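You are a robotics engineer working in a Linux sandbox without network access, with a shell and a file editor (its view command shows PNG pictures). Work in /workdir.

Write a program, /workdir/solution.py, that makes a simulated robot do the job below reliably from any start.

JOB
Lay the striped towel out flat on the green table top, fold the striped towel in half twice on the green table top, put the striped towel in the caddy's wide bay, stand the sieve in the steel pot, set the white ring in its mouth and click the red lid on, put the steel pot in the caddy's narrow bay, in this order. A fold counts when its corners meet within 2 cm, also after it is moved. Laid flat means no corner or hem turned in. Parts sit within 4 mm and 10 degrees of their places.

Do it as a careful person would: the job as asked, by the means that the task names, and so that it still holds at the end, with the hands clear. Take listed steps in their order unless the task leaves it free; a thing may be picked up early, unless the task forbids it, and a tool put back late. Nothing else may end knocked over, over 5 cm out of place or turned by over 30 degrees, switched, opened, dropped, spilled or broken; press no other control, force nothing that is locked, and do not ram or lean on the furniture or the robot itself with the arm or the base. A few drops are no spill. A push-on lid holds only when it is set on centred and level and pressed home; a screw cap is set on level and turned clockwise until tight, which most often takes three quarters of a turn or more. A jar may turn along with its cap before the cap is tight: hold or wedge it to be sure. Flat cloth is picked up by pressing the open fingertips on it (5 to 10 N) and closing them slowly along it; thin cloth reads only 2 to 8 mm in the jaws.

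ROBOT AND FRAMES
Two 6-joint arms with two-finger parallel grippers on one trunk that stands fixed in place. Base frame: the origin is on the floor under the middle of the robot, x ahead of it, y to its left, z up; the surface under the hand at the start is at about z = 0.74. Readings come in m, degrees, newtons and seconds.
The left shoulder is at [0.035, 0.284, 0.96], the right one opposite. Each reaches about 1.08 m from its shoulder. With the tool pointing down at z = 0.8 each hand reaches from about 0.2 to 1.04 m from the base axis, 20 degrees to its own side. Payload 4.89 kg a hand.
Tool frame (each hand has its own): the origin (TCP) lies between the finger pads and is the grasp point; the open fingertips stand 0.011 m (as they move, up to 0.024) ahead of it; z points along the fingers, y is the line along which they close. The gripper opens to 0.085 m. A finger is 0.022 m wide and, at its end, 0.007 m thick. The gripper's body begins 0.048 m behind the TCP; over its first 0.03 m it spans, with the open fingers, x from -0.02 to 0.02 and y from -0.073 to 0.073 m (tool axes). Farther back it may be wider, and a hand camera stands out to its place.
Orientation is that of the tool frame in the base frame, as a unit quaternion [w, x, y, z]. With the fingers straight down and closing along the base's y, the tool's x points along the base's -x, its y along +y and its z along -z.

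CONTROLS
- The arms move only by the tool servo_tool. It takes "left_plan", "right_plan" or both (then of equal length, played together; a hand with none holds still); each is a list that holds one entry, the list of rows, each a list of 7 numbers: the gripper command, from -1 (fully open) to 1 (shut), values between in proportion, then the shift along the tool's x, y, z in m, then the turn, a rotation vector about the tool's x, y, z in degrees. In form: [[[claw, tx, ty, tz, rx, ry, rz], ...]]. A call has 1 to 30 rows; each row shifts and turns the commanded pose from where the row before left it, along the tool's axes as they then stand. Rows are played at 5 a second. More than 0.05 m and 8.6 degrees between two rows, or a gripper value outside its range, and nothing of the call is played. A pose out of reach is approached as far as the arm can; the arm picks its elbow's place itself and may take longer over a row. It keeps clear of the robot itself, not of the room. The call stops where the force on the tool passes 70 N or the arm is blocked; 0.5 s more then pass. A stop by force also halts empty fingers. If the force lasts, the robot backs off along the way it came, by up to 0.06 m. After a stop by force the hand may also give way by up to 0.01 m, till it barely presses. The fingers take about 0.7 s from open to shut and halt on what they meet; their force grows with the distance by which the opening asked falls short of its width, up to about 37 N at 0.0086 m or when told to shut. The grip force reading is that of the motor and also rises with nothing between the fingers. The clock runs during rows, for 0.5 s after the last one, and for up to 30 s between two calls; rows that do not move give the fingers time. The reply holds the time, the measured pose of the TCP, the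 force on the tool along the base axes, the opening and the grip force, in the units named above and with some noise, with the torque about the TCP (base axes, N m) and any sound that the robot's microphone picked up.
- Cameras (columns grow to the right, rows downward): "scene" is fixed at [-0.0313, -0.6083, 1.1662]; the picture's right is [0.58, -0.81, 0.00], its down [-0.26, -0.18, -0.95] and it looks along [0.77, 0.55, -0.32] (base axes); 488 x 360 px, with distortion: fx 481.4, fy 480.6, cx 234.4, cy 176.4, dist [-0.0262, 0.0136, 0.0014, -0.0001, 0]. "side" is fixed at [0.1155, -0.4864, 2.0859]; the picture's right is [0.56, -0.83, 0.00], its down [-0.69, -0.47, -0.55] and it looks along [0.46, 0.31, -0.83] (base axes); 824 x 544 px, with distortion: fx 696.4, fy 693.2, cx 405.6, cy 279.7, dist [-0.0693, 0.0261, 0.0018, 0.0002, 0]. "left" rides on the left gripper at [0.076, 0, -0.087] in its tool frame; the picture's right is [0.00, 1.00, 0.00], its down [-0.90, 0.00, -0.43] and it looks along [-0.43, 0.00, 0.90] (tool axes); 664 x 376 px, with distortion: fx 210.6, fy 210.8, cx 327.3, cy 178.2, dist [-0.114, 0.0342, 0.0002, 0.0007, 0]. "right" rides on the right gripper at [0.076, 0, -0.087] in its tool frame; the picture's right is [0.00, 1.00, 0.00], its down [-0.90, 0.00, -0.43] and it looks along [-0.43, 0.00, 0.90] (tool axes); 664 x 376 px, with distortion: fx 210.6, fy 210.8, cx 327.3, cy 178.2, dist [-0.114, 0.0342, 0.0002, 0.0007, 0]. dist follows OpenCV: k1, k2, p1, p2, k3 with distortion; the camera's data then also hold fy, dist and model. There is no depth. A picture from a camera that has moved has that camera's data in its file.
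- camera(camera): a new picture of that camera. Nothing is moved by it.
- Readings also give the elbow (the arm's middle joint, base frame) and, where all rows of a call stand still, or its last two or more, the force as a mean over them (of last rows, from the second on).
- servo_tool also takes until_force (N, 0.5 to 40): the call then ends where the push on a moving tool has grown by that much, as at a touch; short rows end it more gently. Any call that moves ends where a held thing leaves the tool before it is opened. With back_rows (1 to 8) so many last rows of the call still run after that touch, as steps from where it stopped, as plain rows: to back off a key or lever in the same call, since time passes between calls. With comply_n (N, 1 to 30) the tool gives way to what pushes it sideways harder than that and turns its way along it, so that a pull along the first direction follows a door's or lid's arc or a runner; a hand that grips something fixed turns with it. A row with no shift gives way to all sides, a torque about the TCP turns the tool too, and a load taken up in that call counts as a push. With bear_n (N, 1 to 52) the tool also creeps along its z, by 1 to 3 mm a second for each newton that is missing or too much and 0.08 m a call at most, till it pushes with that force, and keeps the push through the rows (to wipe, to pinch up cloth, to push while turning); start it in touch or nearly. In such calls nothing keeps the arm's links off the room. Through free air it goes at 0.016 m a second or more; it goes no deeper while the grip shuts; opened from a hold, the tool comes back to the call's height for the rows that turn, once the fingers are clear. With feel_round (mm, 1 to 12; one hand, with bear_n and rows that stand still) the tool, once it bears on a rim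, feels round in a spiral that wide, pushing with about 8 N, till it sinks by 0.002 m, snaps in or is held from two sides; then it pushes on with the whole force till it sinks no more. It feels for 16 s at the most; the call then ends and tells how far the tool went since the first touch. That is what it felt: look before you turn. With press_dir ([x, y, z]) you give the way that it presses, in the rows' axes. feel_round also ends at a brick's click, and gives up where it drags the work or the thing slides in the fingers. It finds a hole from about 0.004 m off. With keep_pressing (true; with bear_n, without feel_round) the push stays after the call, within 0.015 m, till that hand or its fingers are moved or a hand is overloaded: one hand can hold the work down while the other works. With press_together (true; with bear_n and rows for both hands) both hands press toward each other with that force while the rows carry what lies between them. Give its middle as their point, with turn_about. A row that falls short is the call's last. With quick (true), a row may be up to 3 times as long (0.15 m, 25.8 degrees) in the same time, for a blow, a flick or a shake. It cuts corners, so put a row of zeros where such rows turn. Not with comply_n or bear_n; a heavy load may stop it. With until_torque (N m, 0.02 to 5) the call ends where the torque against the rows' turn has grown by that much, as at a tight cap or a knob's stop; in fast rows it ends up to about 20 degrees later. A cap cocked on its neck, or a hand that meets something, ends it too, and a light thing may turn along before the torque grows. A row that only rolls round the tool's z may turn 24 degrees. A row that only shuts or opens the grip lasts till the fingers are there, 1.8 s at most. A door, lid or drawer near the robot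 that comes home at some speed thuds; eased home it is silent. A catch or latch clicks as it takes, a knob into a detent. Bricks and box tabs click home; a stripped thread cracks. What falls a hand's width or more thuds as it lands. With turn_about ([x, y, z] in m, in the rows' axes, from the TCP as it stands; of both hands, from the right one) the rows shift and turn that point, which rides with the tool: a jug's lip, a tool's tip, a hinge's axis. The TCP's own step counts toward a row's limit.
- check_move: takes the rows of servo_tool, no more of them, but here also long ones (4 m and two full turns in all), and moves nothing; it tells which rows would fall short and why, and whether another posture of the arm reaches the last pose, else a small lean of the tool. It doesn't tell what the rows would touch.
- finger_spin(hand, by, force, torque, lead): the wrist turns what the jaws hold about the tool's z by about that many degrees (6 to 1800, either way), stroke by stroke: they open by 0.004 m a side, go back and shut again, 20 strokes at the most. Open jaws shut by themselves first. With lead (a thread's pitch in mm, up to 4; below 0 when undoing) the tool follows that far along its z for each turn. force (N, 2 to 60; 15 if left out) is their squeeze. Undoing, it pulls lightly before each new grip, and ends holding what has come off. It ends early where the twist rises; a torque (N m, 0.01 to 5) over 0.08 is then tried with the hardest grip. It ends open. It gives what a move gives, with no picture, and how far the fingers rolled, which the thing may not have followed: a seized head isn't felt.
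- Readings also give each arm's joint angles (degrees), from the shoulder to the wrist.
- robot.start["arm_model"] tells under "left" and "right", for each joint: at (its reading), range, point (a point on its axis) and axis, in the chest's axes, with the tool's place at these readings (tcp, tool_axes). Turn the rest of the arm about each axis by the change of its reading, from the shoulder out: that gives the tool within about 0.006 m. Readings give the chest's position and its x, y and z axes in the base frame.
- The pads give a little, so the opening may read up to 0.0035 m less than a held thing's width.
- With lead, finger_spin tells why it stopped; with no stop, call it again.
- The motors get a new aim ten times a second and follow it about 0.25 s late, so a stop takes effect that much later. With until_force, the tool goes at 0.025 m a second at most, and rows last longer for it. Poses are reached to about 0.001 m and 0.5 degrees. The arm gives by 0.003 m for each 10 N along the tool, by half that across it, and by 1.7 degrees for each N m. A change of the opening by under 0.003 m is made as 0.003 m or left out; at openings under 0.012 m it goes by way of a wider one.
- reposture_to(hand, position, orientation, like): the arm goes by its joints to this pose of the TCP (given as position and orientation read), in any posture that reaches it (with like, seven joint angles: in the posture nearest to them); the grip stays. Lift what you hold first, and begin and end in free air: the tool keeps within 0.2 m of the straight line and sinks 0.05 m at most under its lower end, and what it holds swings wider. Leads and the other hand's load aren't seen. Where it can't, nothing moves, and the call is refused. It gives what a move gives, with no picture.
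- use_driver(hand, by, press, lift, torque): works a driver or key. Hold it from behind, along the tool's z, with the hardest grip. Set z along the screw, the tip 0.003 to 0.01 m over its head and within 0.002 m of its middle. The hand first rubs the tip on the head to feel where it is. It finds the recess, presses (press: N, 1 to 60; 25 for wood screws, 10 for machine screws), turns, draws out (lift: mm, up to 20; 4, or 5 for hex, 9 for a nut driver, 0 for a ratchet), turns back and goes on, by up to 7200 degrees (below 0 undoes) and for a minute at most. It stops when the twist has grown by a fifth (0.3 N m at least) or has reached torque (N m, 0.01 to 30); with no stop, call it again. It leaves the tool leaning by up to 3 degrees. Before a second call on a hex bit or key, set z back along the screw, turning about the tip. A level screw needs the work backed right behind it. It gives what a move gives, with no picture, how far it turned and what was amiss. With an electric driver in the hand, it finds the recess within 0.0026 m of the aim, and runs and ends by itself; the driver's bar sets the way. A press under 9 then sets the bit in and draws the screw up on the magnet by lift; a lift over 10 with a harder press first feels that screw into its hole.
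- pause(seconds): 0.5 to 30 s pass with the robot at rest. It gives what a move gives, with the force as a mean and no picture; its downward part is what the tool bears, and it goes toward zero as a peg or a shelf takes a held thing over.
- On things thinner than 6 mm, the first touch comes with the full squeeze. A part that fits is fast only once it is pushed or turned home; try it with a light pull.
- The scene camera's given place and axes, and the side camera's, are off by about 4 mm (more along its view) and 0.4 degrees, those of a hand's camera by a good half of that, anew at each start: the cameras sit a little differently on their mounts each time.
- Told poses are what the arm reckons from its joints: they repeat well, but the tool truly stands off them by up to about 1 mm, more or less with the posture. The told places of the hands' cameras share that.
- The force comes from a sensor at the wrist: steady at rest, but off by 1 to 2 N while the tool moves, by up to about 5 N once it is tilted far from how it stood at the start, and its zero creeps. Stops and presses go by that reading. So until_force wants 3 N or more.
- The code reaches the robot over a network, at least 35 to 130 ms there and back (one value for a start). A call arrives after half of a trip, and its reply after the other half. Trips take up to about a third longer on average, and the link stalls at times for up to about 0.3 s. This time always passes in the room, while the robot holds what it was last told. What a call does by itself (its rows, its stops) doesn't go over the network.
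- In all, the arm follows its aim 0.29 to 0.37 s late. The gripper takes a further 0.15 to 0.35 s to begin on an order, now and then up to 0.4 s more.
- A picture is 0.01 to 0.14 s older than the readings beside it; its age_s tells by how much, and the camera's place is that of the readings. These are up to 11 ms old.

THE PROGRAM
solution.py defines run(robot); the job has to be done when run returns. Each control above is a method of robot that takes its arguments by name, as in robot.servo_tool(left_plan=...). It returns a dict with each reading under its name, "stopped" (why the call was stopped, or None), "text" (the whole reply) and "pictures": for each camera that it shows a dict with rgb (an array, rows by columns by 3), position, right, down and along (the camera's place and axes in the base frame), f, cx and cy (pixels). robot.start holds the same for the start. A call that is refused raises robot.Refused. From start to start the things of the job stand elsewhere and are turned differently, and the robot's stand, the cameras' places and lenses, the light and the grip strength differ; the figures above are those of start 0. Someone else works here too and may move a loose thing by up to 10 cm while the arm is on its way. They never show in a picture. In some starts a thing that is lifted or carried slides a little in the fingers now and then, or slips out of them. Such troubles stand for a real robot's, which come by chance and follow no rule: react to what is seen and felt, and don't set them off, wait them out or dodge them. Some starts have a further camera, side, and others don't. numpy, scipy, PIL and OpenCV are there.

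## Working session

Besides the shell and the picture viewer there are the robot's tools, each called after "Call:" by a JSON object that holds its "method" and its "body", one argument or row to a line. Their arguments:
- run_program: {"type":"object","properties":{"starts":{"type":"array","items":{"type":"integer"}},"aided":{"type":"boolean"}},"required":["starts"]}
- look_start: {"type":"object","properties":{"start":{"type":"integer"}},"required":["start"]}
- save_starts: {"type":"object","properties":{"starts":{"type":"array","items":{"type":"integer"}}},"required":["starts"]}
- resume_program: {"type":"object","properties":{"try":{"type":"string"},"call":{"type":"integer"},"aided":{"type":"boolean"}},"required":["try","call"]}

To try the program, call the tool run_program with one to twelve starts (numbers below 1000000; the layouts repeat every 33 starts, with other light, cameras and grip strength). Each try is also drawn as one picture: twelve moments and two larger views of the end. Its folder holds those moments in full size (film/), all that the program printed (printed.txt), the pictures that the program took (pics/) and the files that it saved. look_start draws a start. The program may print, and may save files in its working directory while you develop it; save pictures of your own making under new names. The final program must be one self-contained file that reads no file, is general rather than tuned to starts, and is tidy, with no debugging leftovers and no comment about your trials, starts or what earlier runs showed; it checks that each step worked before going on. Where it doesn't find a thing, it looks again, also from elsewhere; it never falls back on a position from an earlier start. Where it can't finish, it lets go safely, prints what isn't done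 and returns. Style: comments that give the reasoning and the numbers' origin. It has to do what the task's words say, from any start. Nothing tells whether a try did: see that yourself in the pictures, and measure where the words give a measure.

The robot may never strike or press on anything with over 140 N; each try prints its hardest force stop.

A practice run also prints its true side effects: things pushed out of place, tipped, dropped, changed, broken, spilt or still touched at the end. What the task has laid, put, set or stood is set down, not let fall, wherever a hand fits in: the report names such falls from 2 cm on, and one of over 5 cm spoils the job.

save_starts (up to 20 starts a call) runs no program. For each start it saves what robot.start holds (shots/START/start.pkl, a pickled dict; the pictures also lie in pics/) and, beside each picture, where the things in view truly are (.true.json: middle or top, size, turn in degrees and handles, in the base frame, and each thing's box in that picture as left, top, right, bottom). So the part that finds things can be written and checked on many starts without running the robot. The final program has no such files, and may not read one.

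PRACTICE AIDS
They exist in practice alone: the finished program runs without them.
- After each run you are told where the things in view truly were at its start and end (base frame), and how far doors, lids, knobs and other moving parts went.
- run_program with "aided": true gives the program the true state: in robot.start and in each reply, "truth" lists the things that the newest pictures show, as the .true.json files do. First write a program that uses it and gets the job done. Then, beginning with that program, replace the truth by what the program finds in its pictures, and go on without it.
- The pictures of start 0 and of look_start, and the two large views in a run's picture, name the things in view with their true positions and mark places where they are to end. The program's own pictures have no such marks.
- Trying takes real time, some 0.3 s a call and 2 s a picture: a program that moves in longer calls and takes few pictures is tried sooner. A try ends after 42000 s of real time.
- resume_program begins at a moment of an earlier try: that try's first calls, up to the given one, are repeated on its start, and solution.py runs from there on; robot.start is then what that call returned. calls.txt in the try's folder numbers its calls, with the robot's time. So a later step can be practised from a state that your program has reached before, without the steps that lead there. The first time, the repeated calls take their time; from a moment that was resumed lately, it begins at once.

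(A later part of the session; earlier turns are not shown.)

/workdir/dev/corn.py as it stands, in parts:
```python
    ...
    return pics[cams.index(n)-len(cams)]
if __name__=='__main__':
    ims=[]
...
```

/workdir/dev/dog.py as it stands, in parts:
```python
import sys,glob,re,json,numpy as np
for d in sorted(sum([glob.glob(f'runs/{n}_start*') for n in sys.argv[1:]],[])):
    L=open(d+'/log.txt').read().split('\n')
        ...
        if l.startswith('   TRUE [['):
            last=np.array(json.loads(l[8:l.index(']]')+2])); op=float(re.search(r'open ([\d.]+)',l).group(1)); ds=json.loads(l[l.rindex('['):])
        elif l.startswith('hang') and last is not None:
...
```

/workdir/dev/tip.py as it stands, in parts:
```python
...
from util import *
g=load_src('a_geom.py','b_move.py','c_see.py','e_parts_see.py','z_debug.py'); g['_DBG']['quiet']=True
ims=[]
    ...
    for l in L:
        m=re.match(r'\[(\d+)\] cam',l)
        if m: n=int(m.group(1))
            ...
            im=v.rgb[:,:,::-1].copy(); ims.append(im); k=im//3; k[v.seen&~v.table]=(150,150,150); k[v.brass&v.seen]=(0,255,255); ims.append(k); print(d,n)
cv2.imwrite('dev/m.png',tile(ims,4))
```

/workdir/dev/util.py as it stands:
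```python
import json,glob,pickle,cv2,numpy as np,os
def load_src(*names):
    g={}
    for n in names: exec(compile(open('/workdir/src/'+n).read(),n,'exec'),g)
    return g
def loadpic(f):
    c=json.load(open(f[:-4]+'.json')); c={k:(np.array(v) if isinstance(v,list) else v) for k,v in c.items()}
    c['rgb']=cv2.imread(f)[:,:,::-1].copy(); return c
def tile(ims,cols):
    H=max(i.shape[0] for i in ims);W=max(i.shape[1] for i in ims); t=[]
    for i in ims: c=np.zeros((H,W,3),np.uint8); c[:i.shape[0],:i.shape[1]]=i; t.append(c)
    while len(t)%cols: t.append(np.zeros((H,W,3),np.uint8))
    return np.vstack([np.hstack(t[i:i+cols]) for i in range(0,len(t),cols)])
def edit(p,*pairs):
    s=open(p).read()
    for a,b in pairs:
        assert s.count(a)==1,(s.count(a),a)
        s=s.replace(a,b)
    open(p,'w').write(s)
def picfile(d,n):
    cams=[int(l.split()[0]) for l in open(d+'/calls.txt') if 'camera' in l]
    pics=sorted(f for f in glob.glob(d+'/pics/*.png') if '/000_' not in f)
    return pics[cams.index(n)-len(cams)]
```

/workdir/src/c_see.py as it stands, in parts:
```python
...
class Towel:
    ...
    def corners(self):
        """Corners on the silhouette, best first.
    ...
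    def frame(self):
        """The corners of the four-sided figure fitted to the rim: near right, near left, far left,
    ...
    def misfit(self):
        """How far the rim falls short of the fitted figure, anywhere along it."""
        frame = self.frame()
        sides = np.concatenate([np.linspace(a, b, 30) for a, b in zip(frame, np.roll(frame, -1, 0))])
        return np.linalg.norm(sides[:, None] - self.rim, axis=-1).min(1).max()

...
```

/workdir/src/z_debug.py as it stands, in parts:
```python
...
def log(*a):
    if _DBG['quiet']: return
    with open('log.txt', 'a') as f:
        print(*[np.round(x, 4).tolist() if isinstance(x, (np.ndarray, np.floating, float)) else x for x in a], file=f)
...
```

```bash
cd /workdir && python3 dev/story.py 037 | cut -c1-420; python3 dev/story.py 027 | grep -i '277' | cut -c1-600; for s in 331 336 340; do echo == $s; awk '/^FLAT/{f=1} f' runs/037_start$s/log.txt | grep -E '^(shape|height|FLAT|FOLD|TURNED|STOWED|hang|hem)' | sed -E 's/\(\[[^]]*\], //g; s/\[\([-0-9]+,.*//' | cut -c1-80 | head -42 | tr '\n' ';' | sed 's/0\.\([0-9]\{3\}\)[0-9]*/\1/g'; echo; done
```

```text
330 H p BLOCK p BLOCK p BLOCK p BLOCK H p BLOCK f e 
     FLAT[111]@235 e F1[135][5, 3] T e FOLD2[159](10) TURNED2[167](11) e STOWED[188](12)True BLOCK BLOCK BLOCK BLOCK DONE@458
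331 H H p BLOCK f e 
     FLAT[61]@120 e F1[85][9, 6] T e FOLD2[109](15) H BLOCK p BLOCK p BLOCK p BLOCK H BLOCK H p BLOCK p BLOCK p H p BLOCK f e 
     FLAT[276]@562 e F1[300][2, 9] T e FOLD2[324](20) H BLOCK f e p p BLOCK H p slip H p BLOCK H p BLOCK p BLOCK H TROUBLE dev time limit@1002
332 H p BLOCK f e 
     FLAT[51]@97 e F1[75][2, 7] T e FOLD2[103](9) H BLOCK p BLOCK p BLOCK p BLOCK H p BLOCK f e 
     FLAT[201]@382 e F1[225][2, 3] T e FOLD2[253](10) TURNED2[261](9) e STOWED[282](11)True BLOCK BLOCK BLOCK BLOCK DONE@610
333 H REACH H BLOCK p BLOCK p BLOCK f e 
     FLAT[69]@143 e F1[93][5, 22] T e FOLD2[119](23) H BLOCK p BLOCK p BLOCK f p f e f e 
     FLAT[212]@399 e F1[237][3, 26] T e e FOLD2[280](86) H H BLOCK H BLOCK p BLOCK f e p BLOCK f e f e 
     FLAT[409]@771 e F1[433][10, 27] T e FOLD2[459](23) TURNED2[467](22) e STOWED[488](22)True BLOCK BLOCK BLOCK BLOCK DONE@997
334 H BLOCK f e 
     FLAT[42]@81 e F1[66][6, 6] T e FOLD2[90](8) TURNED2[98](7) e STOWED[119](10)True BLOCK BLOCK BLOCK BLOCK DONE@322
335 H p BLOCK f e 
     FLAT[52]@102 e F1[76][9, 2] T e FOLD2[102](11) TURNED2[110](10) e STOWED[131](11)True BLOCK BLOCK BLOCK BLOCK BLOCK BLOCK DONE@351
336 H p BLOCK p f e 
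     FLAT[60]@123 e F1[84][11, 5] T e FOLD2[112](13) H BLOCK f e f e f e H p BLOCK f e 
     FLAT[242]@453 e F1[267][2, 10] T e FOLD2[293](11) H BLOCK p BLOCK p BLOCK p BLOCK p BLOCK H p BLOCK f e 
     FLAT[398]@772 e F1[422][2, 7] T e FOLD2[450](11) TURNED2[458](11) e STOWED[479](10)True BLOCK BLOCK BLOCK TROUBLE dev time limit@1002
337 H p BLOCK f e 
     FLAT[51]@103 e F1[75][4, 3] T e FOLD2[99](8) TURNED2[107](8) e STOWED[128](7)True BLOCK BLOCK BLOCK BLOCK DONE@344
338 H p BLOCK f e 
     FLAT[52]@104 e F1[76][4, 8] T e FOLD2[100](8) TURNED2[108](8) e STOWED[129](8)True BLOCK BLOCK BLOCK BLOCK DONE@337
339 H p BLOCK f e 
     FLAT[52]@95 e F1[76][11, 5] T e FOLD2[104](17) H p BLOCK f e 
     FLAT[154]@266 e F1[178][5, 2] T e FOLD2[204](12) TURNED2[212](11) e STOWED[233](12)True BLOCK BLOCK BLOCK BLOCK DONE@493
340 H p BLOCK f e 
     FLAT[51]@100 e F1[75][9, 3] T e FOLD2[101](13) H BLOCK p BLOCK p BLOCK H BLOCK p BLOCK p BLOCK f e f e H p f e p p BLOCK H p BLOCK p p BLOCK f e H p p p p H p BLOCK H BLOCK p BLOCK p BLOCK H TROUBLE dev time limit@1003
341 H H p f e 
     FLAT[67]@138 e F1[91][9, 4] T e FOLD2[115](8) TURNED2[123](8) e STOWED[144](7)True BLOCK BLOCK BLOCK BLOCK DONE@379
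277 H H p BLOCK f e 
== 331
FLAT;shape? 1 [138, 144, 415, 421] 007 004;FOLD1;shape? 2 [138, 144, 415, 421] 007 004;TURNED;shape? 2 [140, 141, 417, 422] 004 005;shape? 2 [137, 144, 211, 211] 004 005;FOLD2;shape? 4 [137, 144, 211, 211] 004 005;height 014;hang [865, 0.12] 1.0;shape? 1 [083, 124, 351, 414] 040 006;hem False [0.51), 0.0)] ;shape? 1 [080, 263, 360, 420] 045 002;hem False [0.0), 0.64)] ;shape? 1 [243, 243, 425, 425] 164 002;hem False [0.0), 1.0)] ;shape? 1 [156, 172, 187, 297] 060 inf;hang [654, 058] 0.0;shape? 1 [202, 235, 294, 377] 060 011;hang [696, 148] 1.0;shape? 1 [228, 228, 498, 498] 128 005;hem False [0.0), 0.88)] ;shape? 1 [0.25, 0.25, 415, 415] 196 154;hem False [0.0), 0.82)] ;shape? 1 [276, 276, 441, 441] 212 002;hem True [0.78), 1.0)] ;shape? 1 [283, 283, 427, 427] 203 003;hang [880, -007] 754;shape? 1 [246, 246, 436, 436] 128 -001;hem False [0.0), 1.0)] ;shape? 1 [278, 281, 409, 419] 010 003;hem faces [0.69, 0.43] [633, 020];shape? 1 [279, 282, 416, 416] 007 003;FLAT;shape? 1 [141, 142, 417, 423] 007 003;FOLD1;shape? 2 [141, 142, 417, 423] 007 003;TURNED;shape? 2 [140, 143, 413, 422] 008 003;shape? 2 [140, 142, 206, 216] 010 004;FOLD2;
== 336
FLAT;shape? 1 [136, 142, 407, 419] 006 003;FOLD1;shape? 2 [136, 142, 407, 419] 006 003;TURNED;shape? 2 [139, 141, 412, 0.42] 006 003;shape? 2 [138, 142, 204, 210] 003 004;FOLD2;shape? 4 [138, 142, 204, 210] 003 004;height 015;hang [863, 130] 1.0;shape? 1 [120, 137, 402, 413] 045 002;hem faces [760, 353] [900, -034];shape? 1 [134, 142, 405, 411] 010 003;hem faces [782, 406] [784, -007];shape? 1 [138, 143, 411, 419] 009 003;hem faces [795, 403] [769, -015];shape? 1 [139, 140, 415, 420] 007 003;hang [770, -007] 1.0;shape? 1 [232, 232, 498, 498] 131 006;hem False [1.0), 0.0)] ;shape? 1 [277, 279, 404, 415] 007 003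;hem faces [629, 404] [641, -011];shape? 1 [274, 278, 412, 413] 004 003;FLAT;shape? 1 [0.14, 140, 411, 416] 006 001;FOLD1;shape? 2 [0.14, 140, 411, 416] 006 001;TURNED;shape? 2 [139, 142, 0.41, 417] 006 002;shape? 2 [135, 143, 202, 214] 014 004;FOLD2;shape? 4 [135, 143, 202, 214] 014 004;hang [861, 124] 1.0;shape? 1 [174, 268, 299, 433] 069 011;hem False [1.0), 0.0)] ;shape? 1 [275, 276, 359, 365] 015 002;hem False [1.0), 0.0)] ;shape? 1 [272, 277, 361, 370] 006 002;hem False [0.78), 0.0)] ;shape? 1 [278, 278, 367, 370] 005 003;hem False [1.0), 0.0)] ;
== 340
FLAT;shape? 1 [137, 140, 407, 414] 005 003;FOLD1;shape? 2 [137, 140, 407, 414] 005 003;TURNED;shape? 2 [136, 139, 0.41, 414] 006 001;shape? 2 [134, 139, 203, 204] 003 002;FOLD2;shape? 4 [134, 139, 203, 204] 003 002;height 014;hang [861, 120] 1.0;shape? 1 [242, 242, 415, 415] 138 001;hem False [0.0), 1.0)] ;shape? 1 [201, 249, 278, 394] 146 002;hem False [0.0), 1.0)] ;shape? 1 [079, 221, 341, 378] 032 000;hang [698, 018] 1.0;shape? 1 [174, 249, 326, 423] 035 000;hem False [1.0), 0.0)] ;shape? 1 [219, 245, 408, 408] 034 001;hem False [1.0), 0.0)] ;shape? 1 [193, 267, 408, 416] 020 001;hem faces [641, 317] [679, -084];shape? 1 [273, 273, 407, 411] 009 001;hem faces [650, 369] [643, -041];shape? 1 [270, 278, 404, 414] 009 003;hang [634, -064] 1.0;shape? 1 [233, 233, 496, 496] 135 003;hem True [0.94), 0.71)] ;shape? 1 [234, 242, 393, 415] 010 001;hem faces [657, 351] [678, -061];shape? 1 [271, 277, 409, 411] 011 001;hem True [1.0), 1.0)] ;shape? 1 [270, 272, 408, 413] 011 001;hem False [0.0), 0.92)] ;shape? 1 [212, 247, 407, 415] 014 002;hang [683, 379] 1.0;shape? 1 [220, 220, 484, 484] 117 005;hem False [0.0), 0.52)] ;shape? 1 [257, 277, 388, 413] 019 001;hem True [0.57), 0.92)] ;shape? 1 [262, 269, 398, 412] 016 001;
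```

```bash
cd /workdir && cat > dev/flaws.py <<'E'
import sys,re; sys.path.insert(0,'dev')
from util import *
g=load_src('a_geom.py','b_move.py','c_see.py','e_parts_see.py','z_debug.py'); g['_DBG']['quiet']=True
ims=[]; per=int(sys.argv[1])
for r in sys.argv[2:]:
    d='runs/'+r; got=[]
    for l in open(d+'/log.txt').read().split('\n'):
        m=re.match(r'\[(\d+)\] cam',l)
        if m: n=int(m.group(1))
        if l.startswith('   TRUE [['):
            tr=np.array(json.loads(l[8:l.index(']]')+2])); op=float(re.search(r'open ([\d.]+)',l).group(1)); ds=json.loads(l[l.rindex('['):])
        if l.startswith('shape? 1') and op>0.93 and min(ds[4:])<484 and (not got or got[-1][0]!=n): got.append((n,tr,ds))
    for n,tr,ds in [got[i] for i in sorted(set(np.linspace(0,len(got)-1,per).astype(int)))] if got else []:
        p=loadpic(picfile(d,n)); t=g['Towel'](g['Map'](p)); f=t.frame(); cs=t.corners()
        miss=[np.linalg.norm(tr[:,:2]-c,axis=1) for c in f]; i=int(np.argmax([m.min() for m in miss])); k=miss[i].argmin(); c=f[i]
        sc=max([x.score for x in cs if g['dist'](x.xy,c)<0.025],default=0)
        v=g['Map'](p,box=g['around'](c+0.025*np.sign(t.centre-c),0.055),cell=0.0007,jaws_open=False); im=v.rgb[:,:,::-1].copy()
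        P=lambda x:tuple(int(t) for t in ((x-v.origin)/v.cell)[::-1]); cv2.circle(im,P(tr[k,:2]),3,(0,0,255),-1); cv2.circle(im,P(c),2,(0,255,255),-1)
        im=np.vstack([im,np.zeros((26,im.shape[1],3),np.uint8)])
        cv2.putText(im,f'{r[-3:]}:{n} c{k} f{i} z{(tr[k,2]-.741)*1000:.0f}',(1,im.shape[0]-16),0,0.38,(255,255,255)); cv2.putText(im,f's{sc:.2f} m{t.misfit()*1000:.0f} d{min(ds[4:])}',(1,im.shape[0]-3),0,0.38,(255,255,255)); ims.append(im)
cv2.imwrite('dev/m.png',tile(ims,9)); print(len(ims))
E
python3 dev/flaws.py 6 027_start283 033_start328 037_start333 037_start340 027_start277 025_start215 025_start203 025_start212 037_start331 037_start336
```

```text
34
```

View /workdir/dev/m.png

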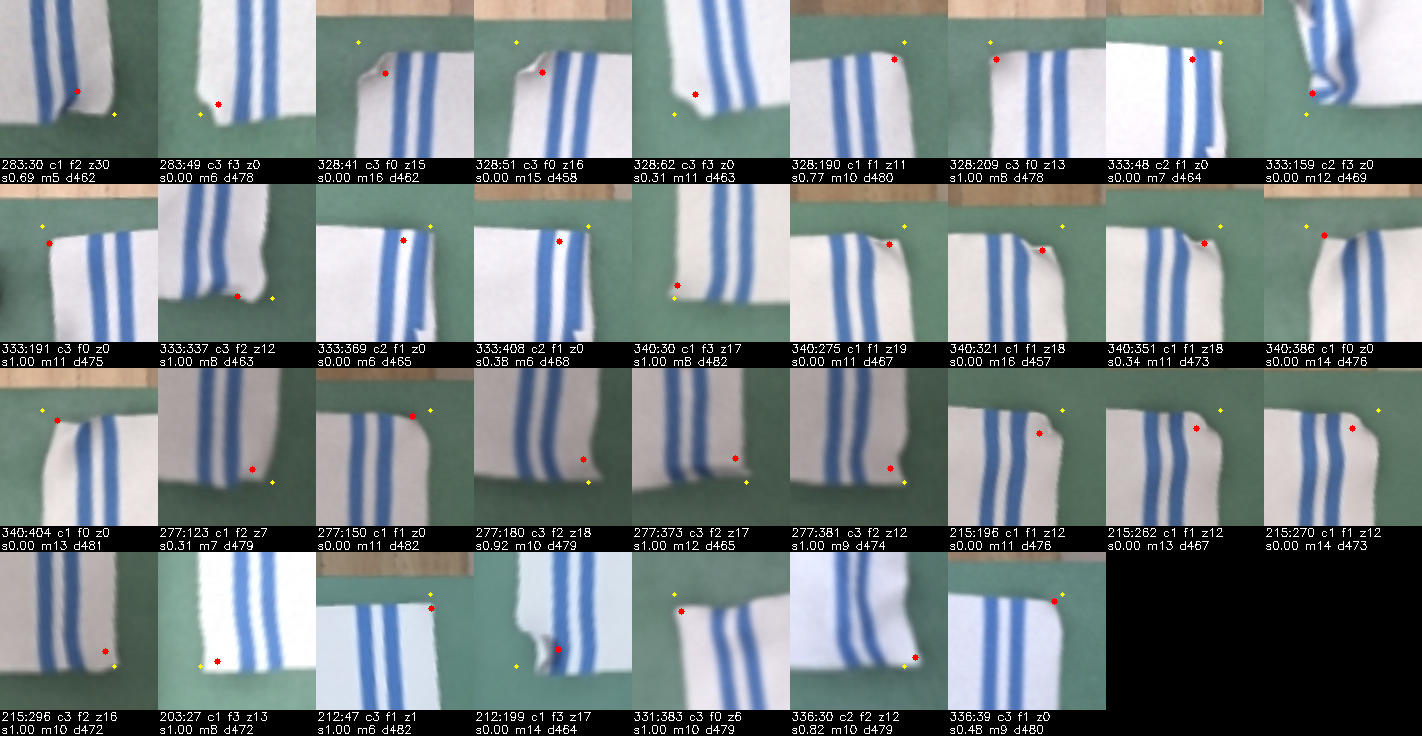

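```bash
cd /workdir && cat > dev/flawstat.py <<'E'
import sys,re; sys.path.insert(0,'dev')
from util import *
from multiprocessing import Pool
g=load_src('a_geom.py','b_move.py','c_see.py','e_parts_see.py','z_debug.py'); g['_DBG']['quiet']=True
def one(d):
    got=[]; last='-'; tr=None
    for l in open(d+'/log.txt').read().split('\n'):
        m=re.match(r'\[(\d+)\] cam',l)
        if m: n=int(m.group(1))
        if l.startswith('hem'): last='f' if 'faces' in l else 'p'
        if l.startswith('hang'): last='H'
        if l.startswith('FLAT'): last='-'
        if l.startswith('   TRUE [['): tr=np.array(json.loads(l[8:l.index(']]')+2])); op=float(re.search(r'open ([\d.]+)',l).group(1))
        if l.startswith('shape? 1') and tr is not None and last!='-' and op>0.85 and (not got or got[-1][0]!=n): got.append((n,tr,last))
    out=[]
    for n,tr,last in got:
        t=g['Towel'](g['Map'](loadpic(picfile(d,n)))); f=t.frame(); cs=t.corners()
        sides=np.sort(np.linalg.norm(f-np.roll(f,-1,0),axis=1))
        sc=[max([x.score for x in cs if g['dist'](x.xy,c)<0.025],default=0) for c in f]
        k=[np.linalg.norm(tr[:,:2]-c,axis=1).argmin() for c in f]
        out.append((d[5:].replace('start',''),n,last,sides,t.misfit(),sc,[g['dist'](tr[j,:2],c) for j,c in zip(k,f)],[tr[j,2]-.741 for j in k],k))
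    return out
if __name__=='__main__':
    R=sum(Pool(4).map(one,sorted(sum([glob.glob(f'runs/{n}_start*') for n in sys.argv[1:]],[]))),[])
    pickle.dump(R,open('dev/flawstat.pkl','wb'))
E
python3 dev/flawstat.py 025 027 033 037; python3 - <<'E'
import pickle,numpy as np
R=pickle.load(open('/workdir/dev/flawstat.pkl','rb'))
w=1.03*np.array([.27,.27,.4,.4])
S=[r for r in R if (r[3]>w-0.02).all() and (r[3]<w+0.014).all() and r[4]<0.03]
print(len(R),len(S),{k:sum(r[2]==k for r in S) for k in 'Hpf'})
for r in S:
    for i in range(4):
        if r[5][i]<0.55 or (r[6][i]>0.021): print(f"{r[0]}:{r[1]}{r[2]} f{i}c{r[8][i]} s{r[5][i]:.2f} m{r[4]*1000:.0f} d{r[6][i]*1000:.0f} z{r[7][i]*1000:.0f}",end=' | ')
E
```

```text
169 137 {'H': 1, 'p': 64, 'f': 72}
025_203:27p f2c2 s0.54 m8 d9 z13 | 025_212:199p f2c2 s0.51 m14 d3 z2 | 025_212:199p f3c1 s0.00 m14 d31 z17 | 025_215:196f f1c1 s0.00 m11 d23 z12 | 025_215:262f f1c1 s0.00 m13 d21 z12 | 025_215:262f f3c3 s0.52 m13 d6 z0 | 025_215:270p f1c1 s0.00 m14 d22 z12 | 025_215:296p f0c1 s0.46 m10 d11 z0 | 025_219:173p f1c0 s0.53 m9 d6 z0 | 025_219:173p f2c1 s0.31 m9 d7 z4 | 027_22:32p f2c0 s0.46 m7 d6 z0 | 027_273:28p f3c0 s0.00 m8 d8 z2 | 027_277:123p f2c1 s0.31 m7 d16 z7 | 027_277:142f f1c1 s0.00 m11 d13 z0 | 027_277:150p f1c1 s0.00 m11 d13 z0 | 027_277:373p f0c1 s0.44 m12 d14 z14 | 027_282:62p f0c1 s0.38 m14 d24 z17 | 027_282:62p f2c3 s0.00 m14 d5 z0 | 027_283:30p f2c1 s0.69 m5 d30 z30 | 027_283:49f f3c3 s0.00 m6 d14 z0 | 033_325:110p f2c3 s0.32 m6 d9 z0 | 033_325:110p f3c0 s0.00 m6 d6 z0 | 033_328:41f f0c3 s0.00 m16 d29 z15 | 033_328:51p f0c3 s0.00 m15 d27 z16 | 033_328:51p f2c1 s0.32 m15 d14 z0 | 033_328:62p f1c1 s0.39 m11 d15 z9 | 033_328:62p f3c3 s0.31 m11 d20 z0 | 033_328:209f f2c1 s0.49 m8 d9 z3 | 037_330:91p f2c1 s0.31 m9 d13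 z0 | 037_331:40p f2c2 s0.42 m8 d10 z7 | 037_333:48p f1c2 s0.00 m7 d23 z0 | 037_333:68f f2c2 s0.00 m6 d12 z14 | 037_333:150p f0c2 s0.00 m10 d19 z21 | 037_333:150p f2c0 s0.40 m10 d25 z0 | 037_333:171p f0c2 s0.00 m4 d15 z24 | 037_333:213f f0c2 s0.00 m5 d15 z18 | 037_333:337p f1c2 s0.00 m8 d23 z0 | 037_333:337p f2c3 s1.00 m8 d24 z12 | 037_333:357f f1c3 s0.34 m12 d20 z0 | 037_333:357f f2c2 s0.00 m12 d14 z17 | 037_333:369p f1c2 s0.00 m6 d21 z0 | 037_333:388f f2c2 s0.00 m9 d13 z16 | 037_333:408f f1c2 s0.38 m6 d23 z0 | 037_336:30p f1c3 s0.00 m10 d8 z0 | 037_336:39p f1c3 s0.48 m9 d7 z0 | 037_336:59f f1c2 s0.35 m8 d5 z0 | 037_336:397f f3c3 s0.46 m7 d3 z0 | 037_338:32p f2c2 s0.49 m12 d20 z6 | 037_339:133p f2c1 s0.39 m5 d10 z3 | 037_340:199f f0c1 s0.50 m9 d6 z0 | 037_340:266f f1c1 s0.00 m11 d17 z20 | 037_340:275p f1c1 s0.00 m11 d16 z19 | 037_340:275p f3c3 s0.00 m11 d9 z0 | 037_340:321p f1c1 s0.00 m16 d22 z18 | 037_340:321p f2c0 s0.42 m16 d16 z10 | 037_340:331p f2c1 s0.00 m16 d13 z0 | 037_340:351f f1c1 s0.34 m11 d16 z18 | 037_340:377p f0c1 s0.00 m12 d12 z0 | 037_340:386p f0c1 s0.00 m14 d14 z0 | 037_340:395p f0c1 s0.00 m15 d14 z0 | 037_340:404p f0c1 s0.00 m13 d12 z0 | 
```

```bash
cd /workdir; ls; wc -l src/*.py dev/final_038.py
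```

```text
dev
pics
runs
shots
solution.py
src
start0
   155 src/a_geom.py
   111 src/b_move.py
   367 src/c_see.py
   773 src/d_towel.py
   148 src/e_parts_see.py
   310 src/f_parts.py
    25 src/y_main.py
    78 src/z_debug.py
  1772 dev/final_038.py
  3739 total
```

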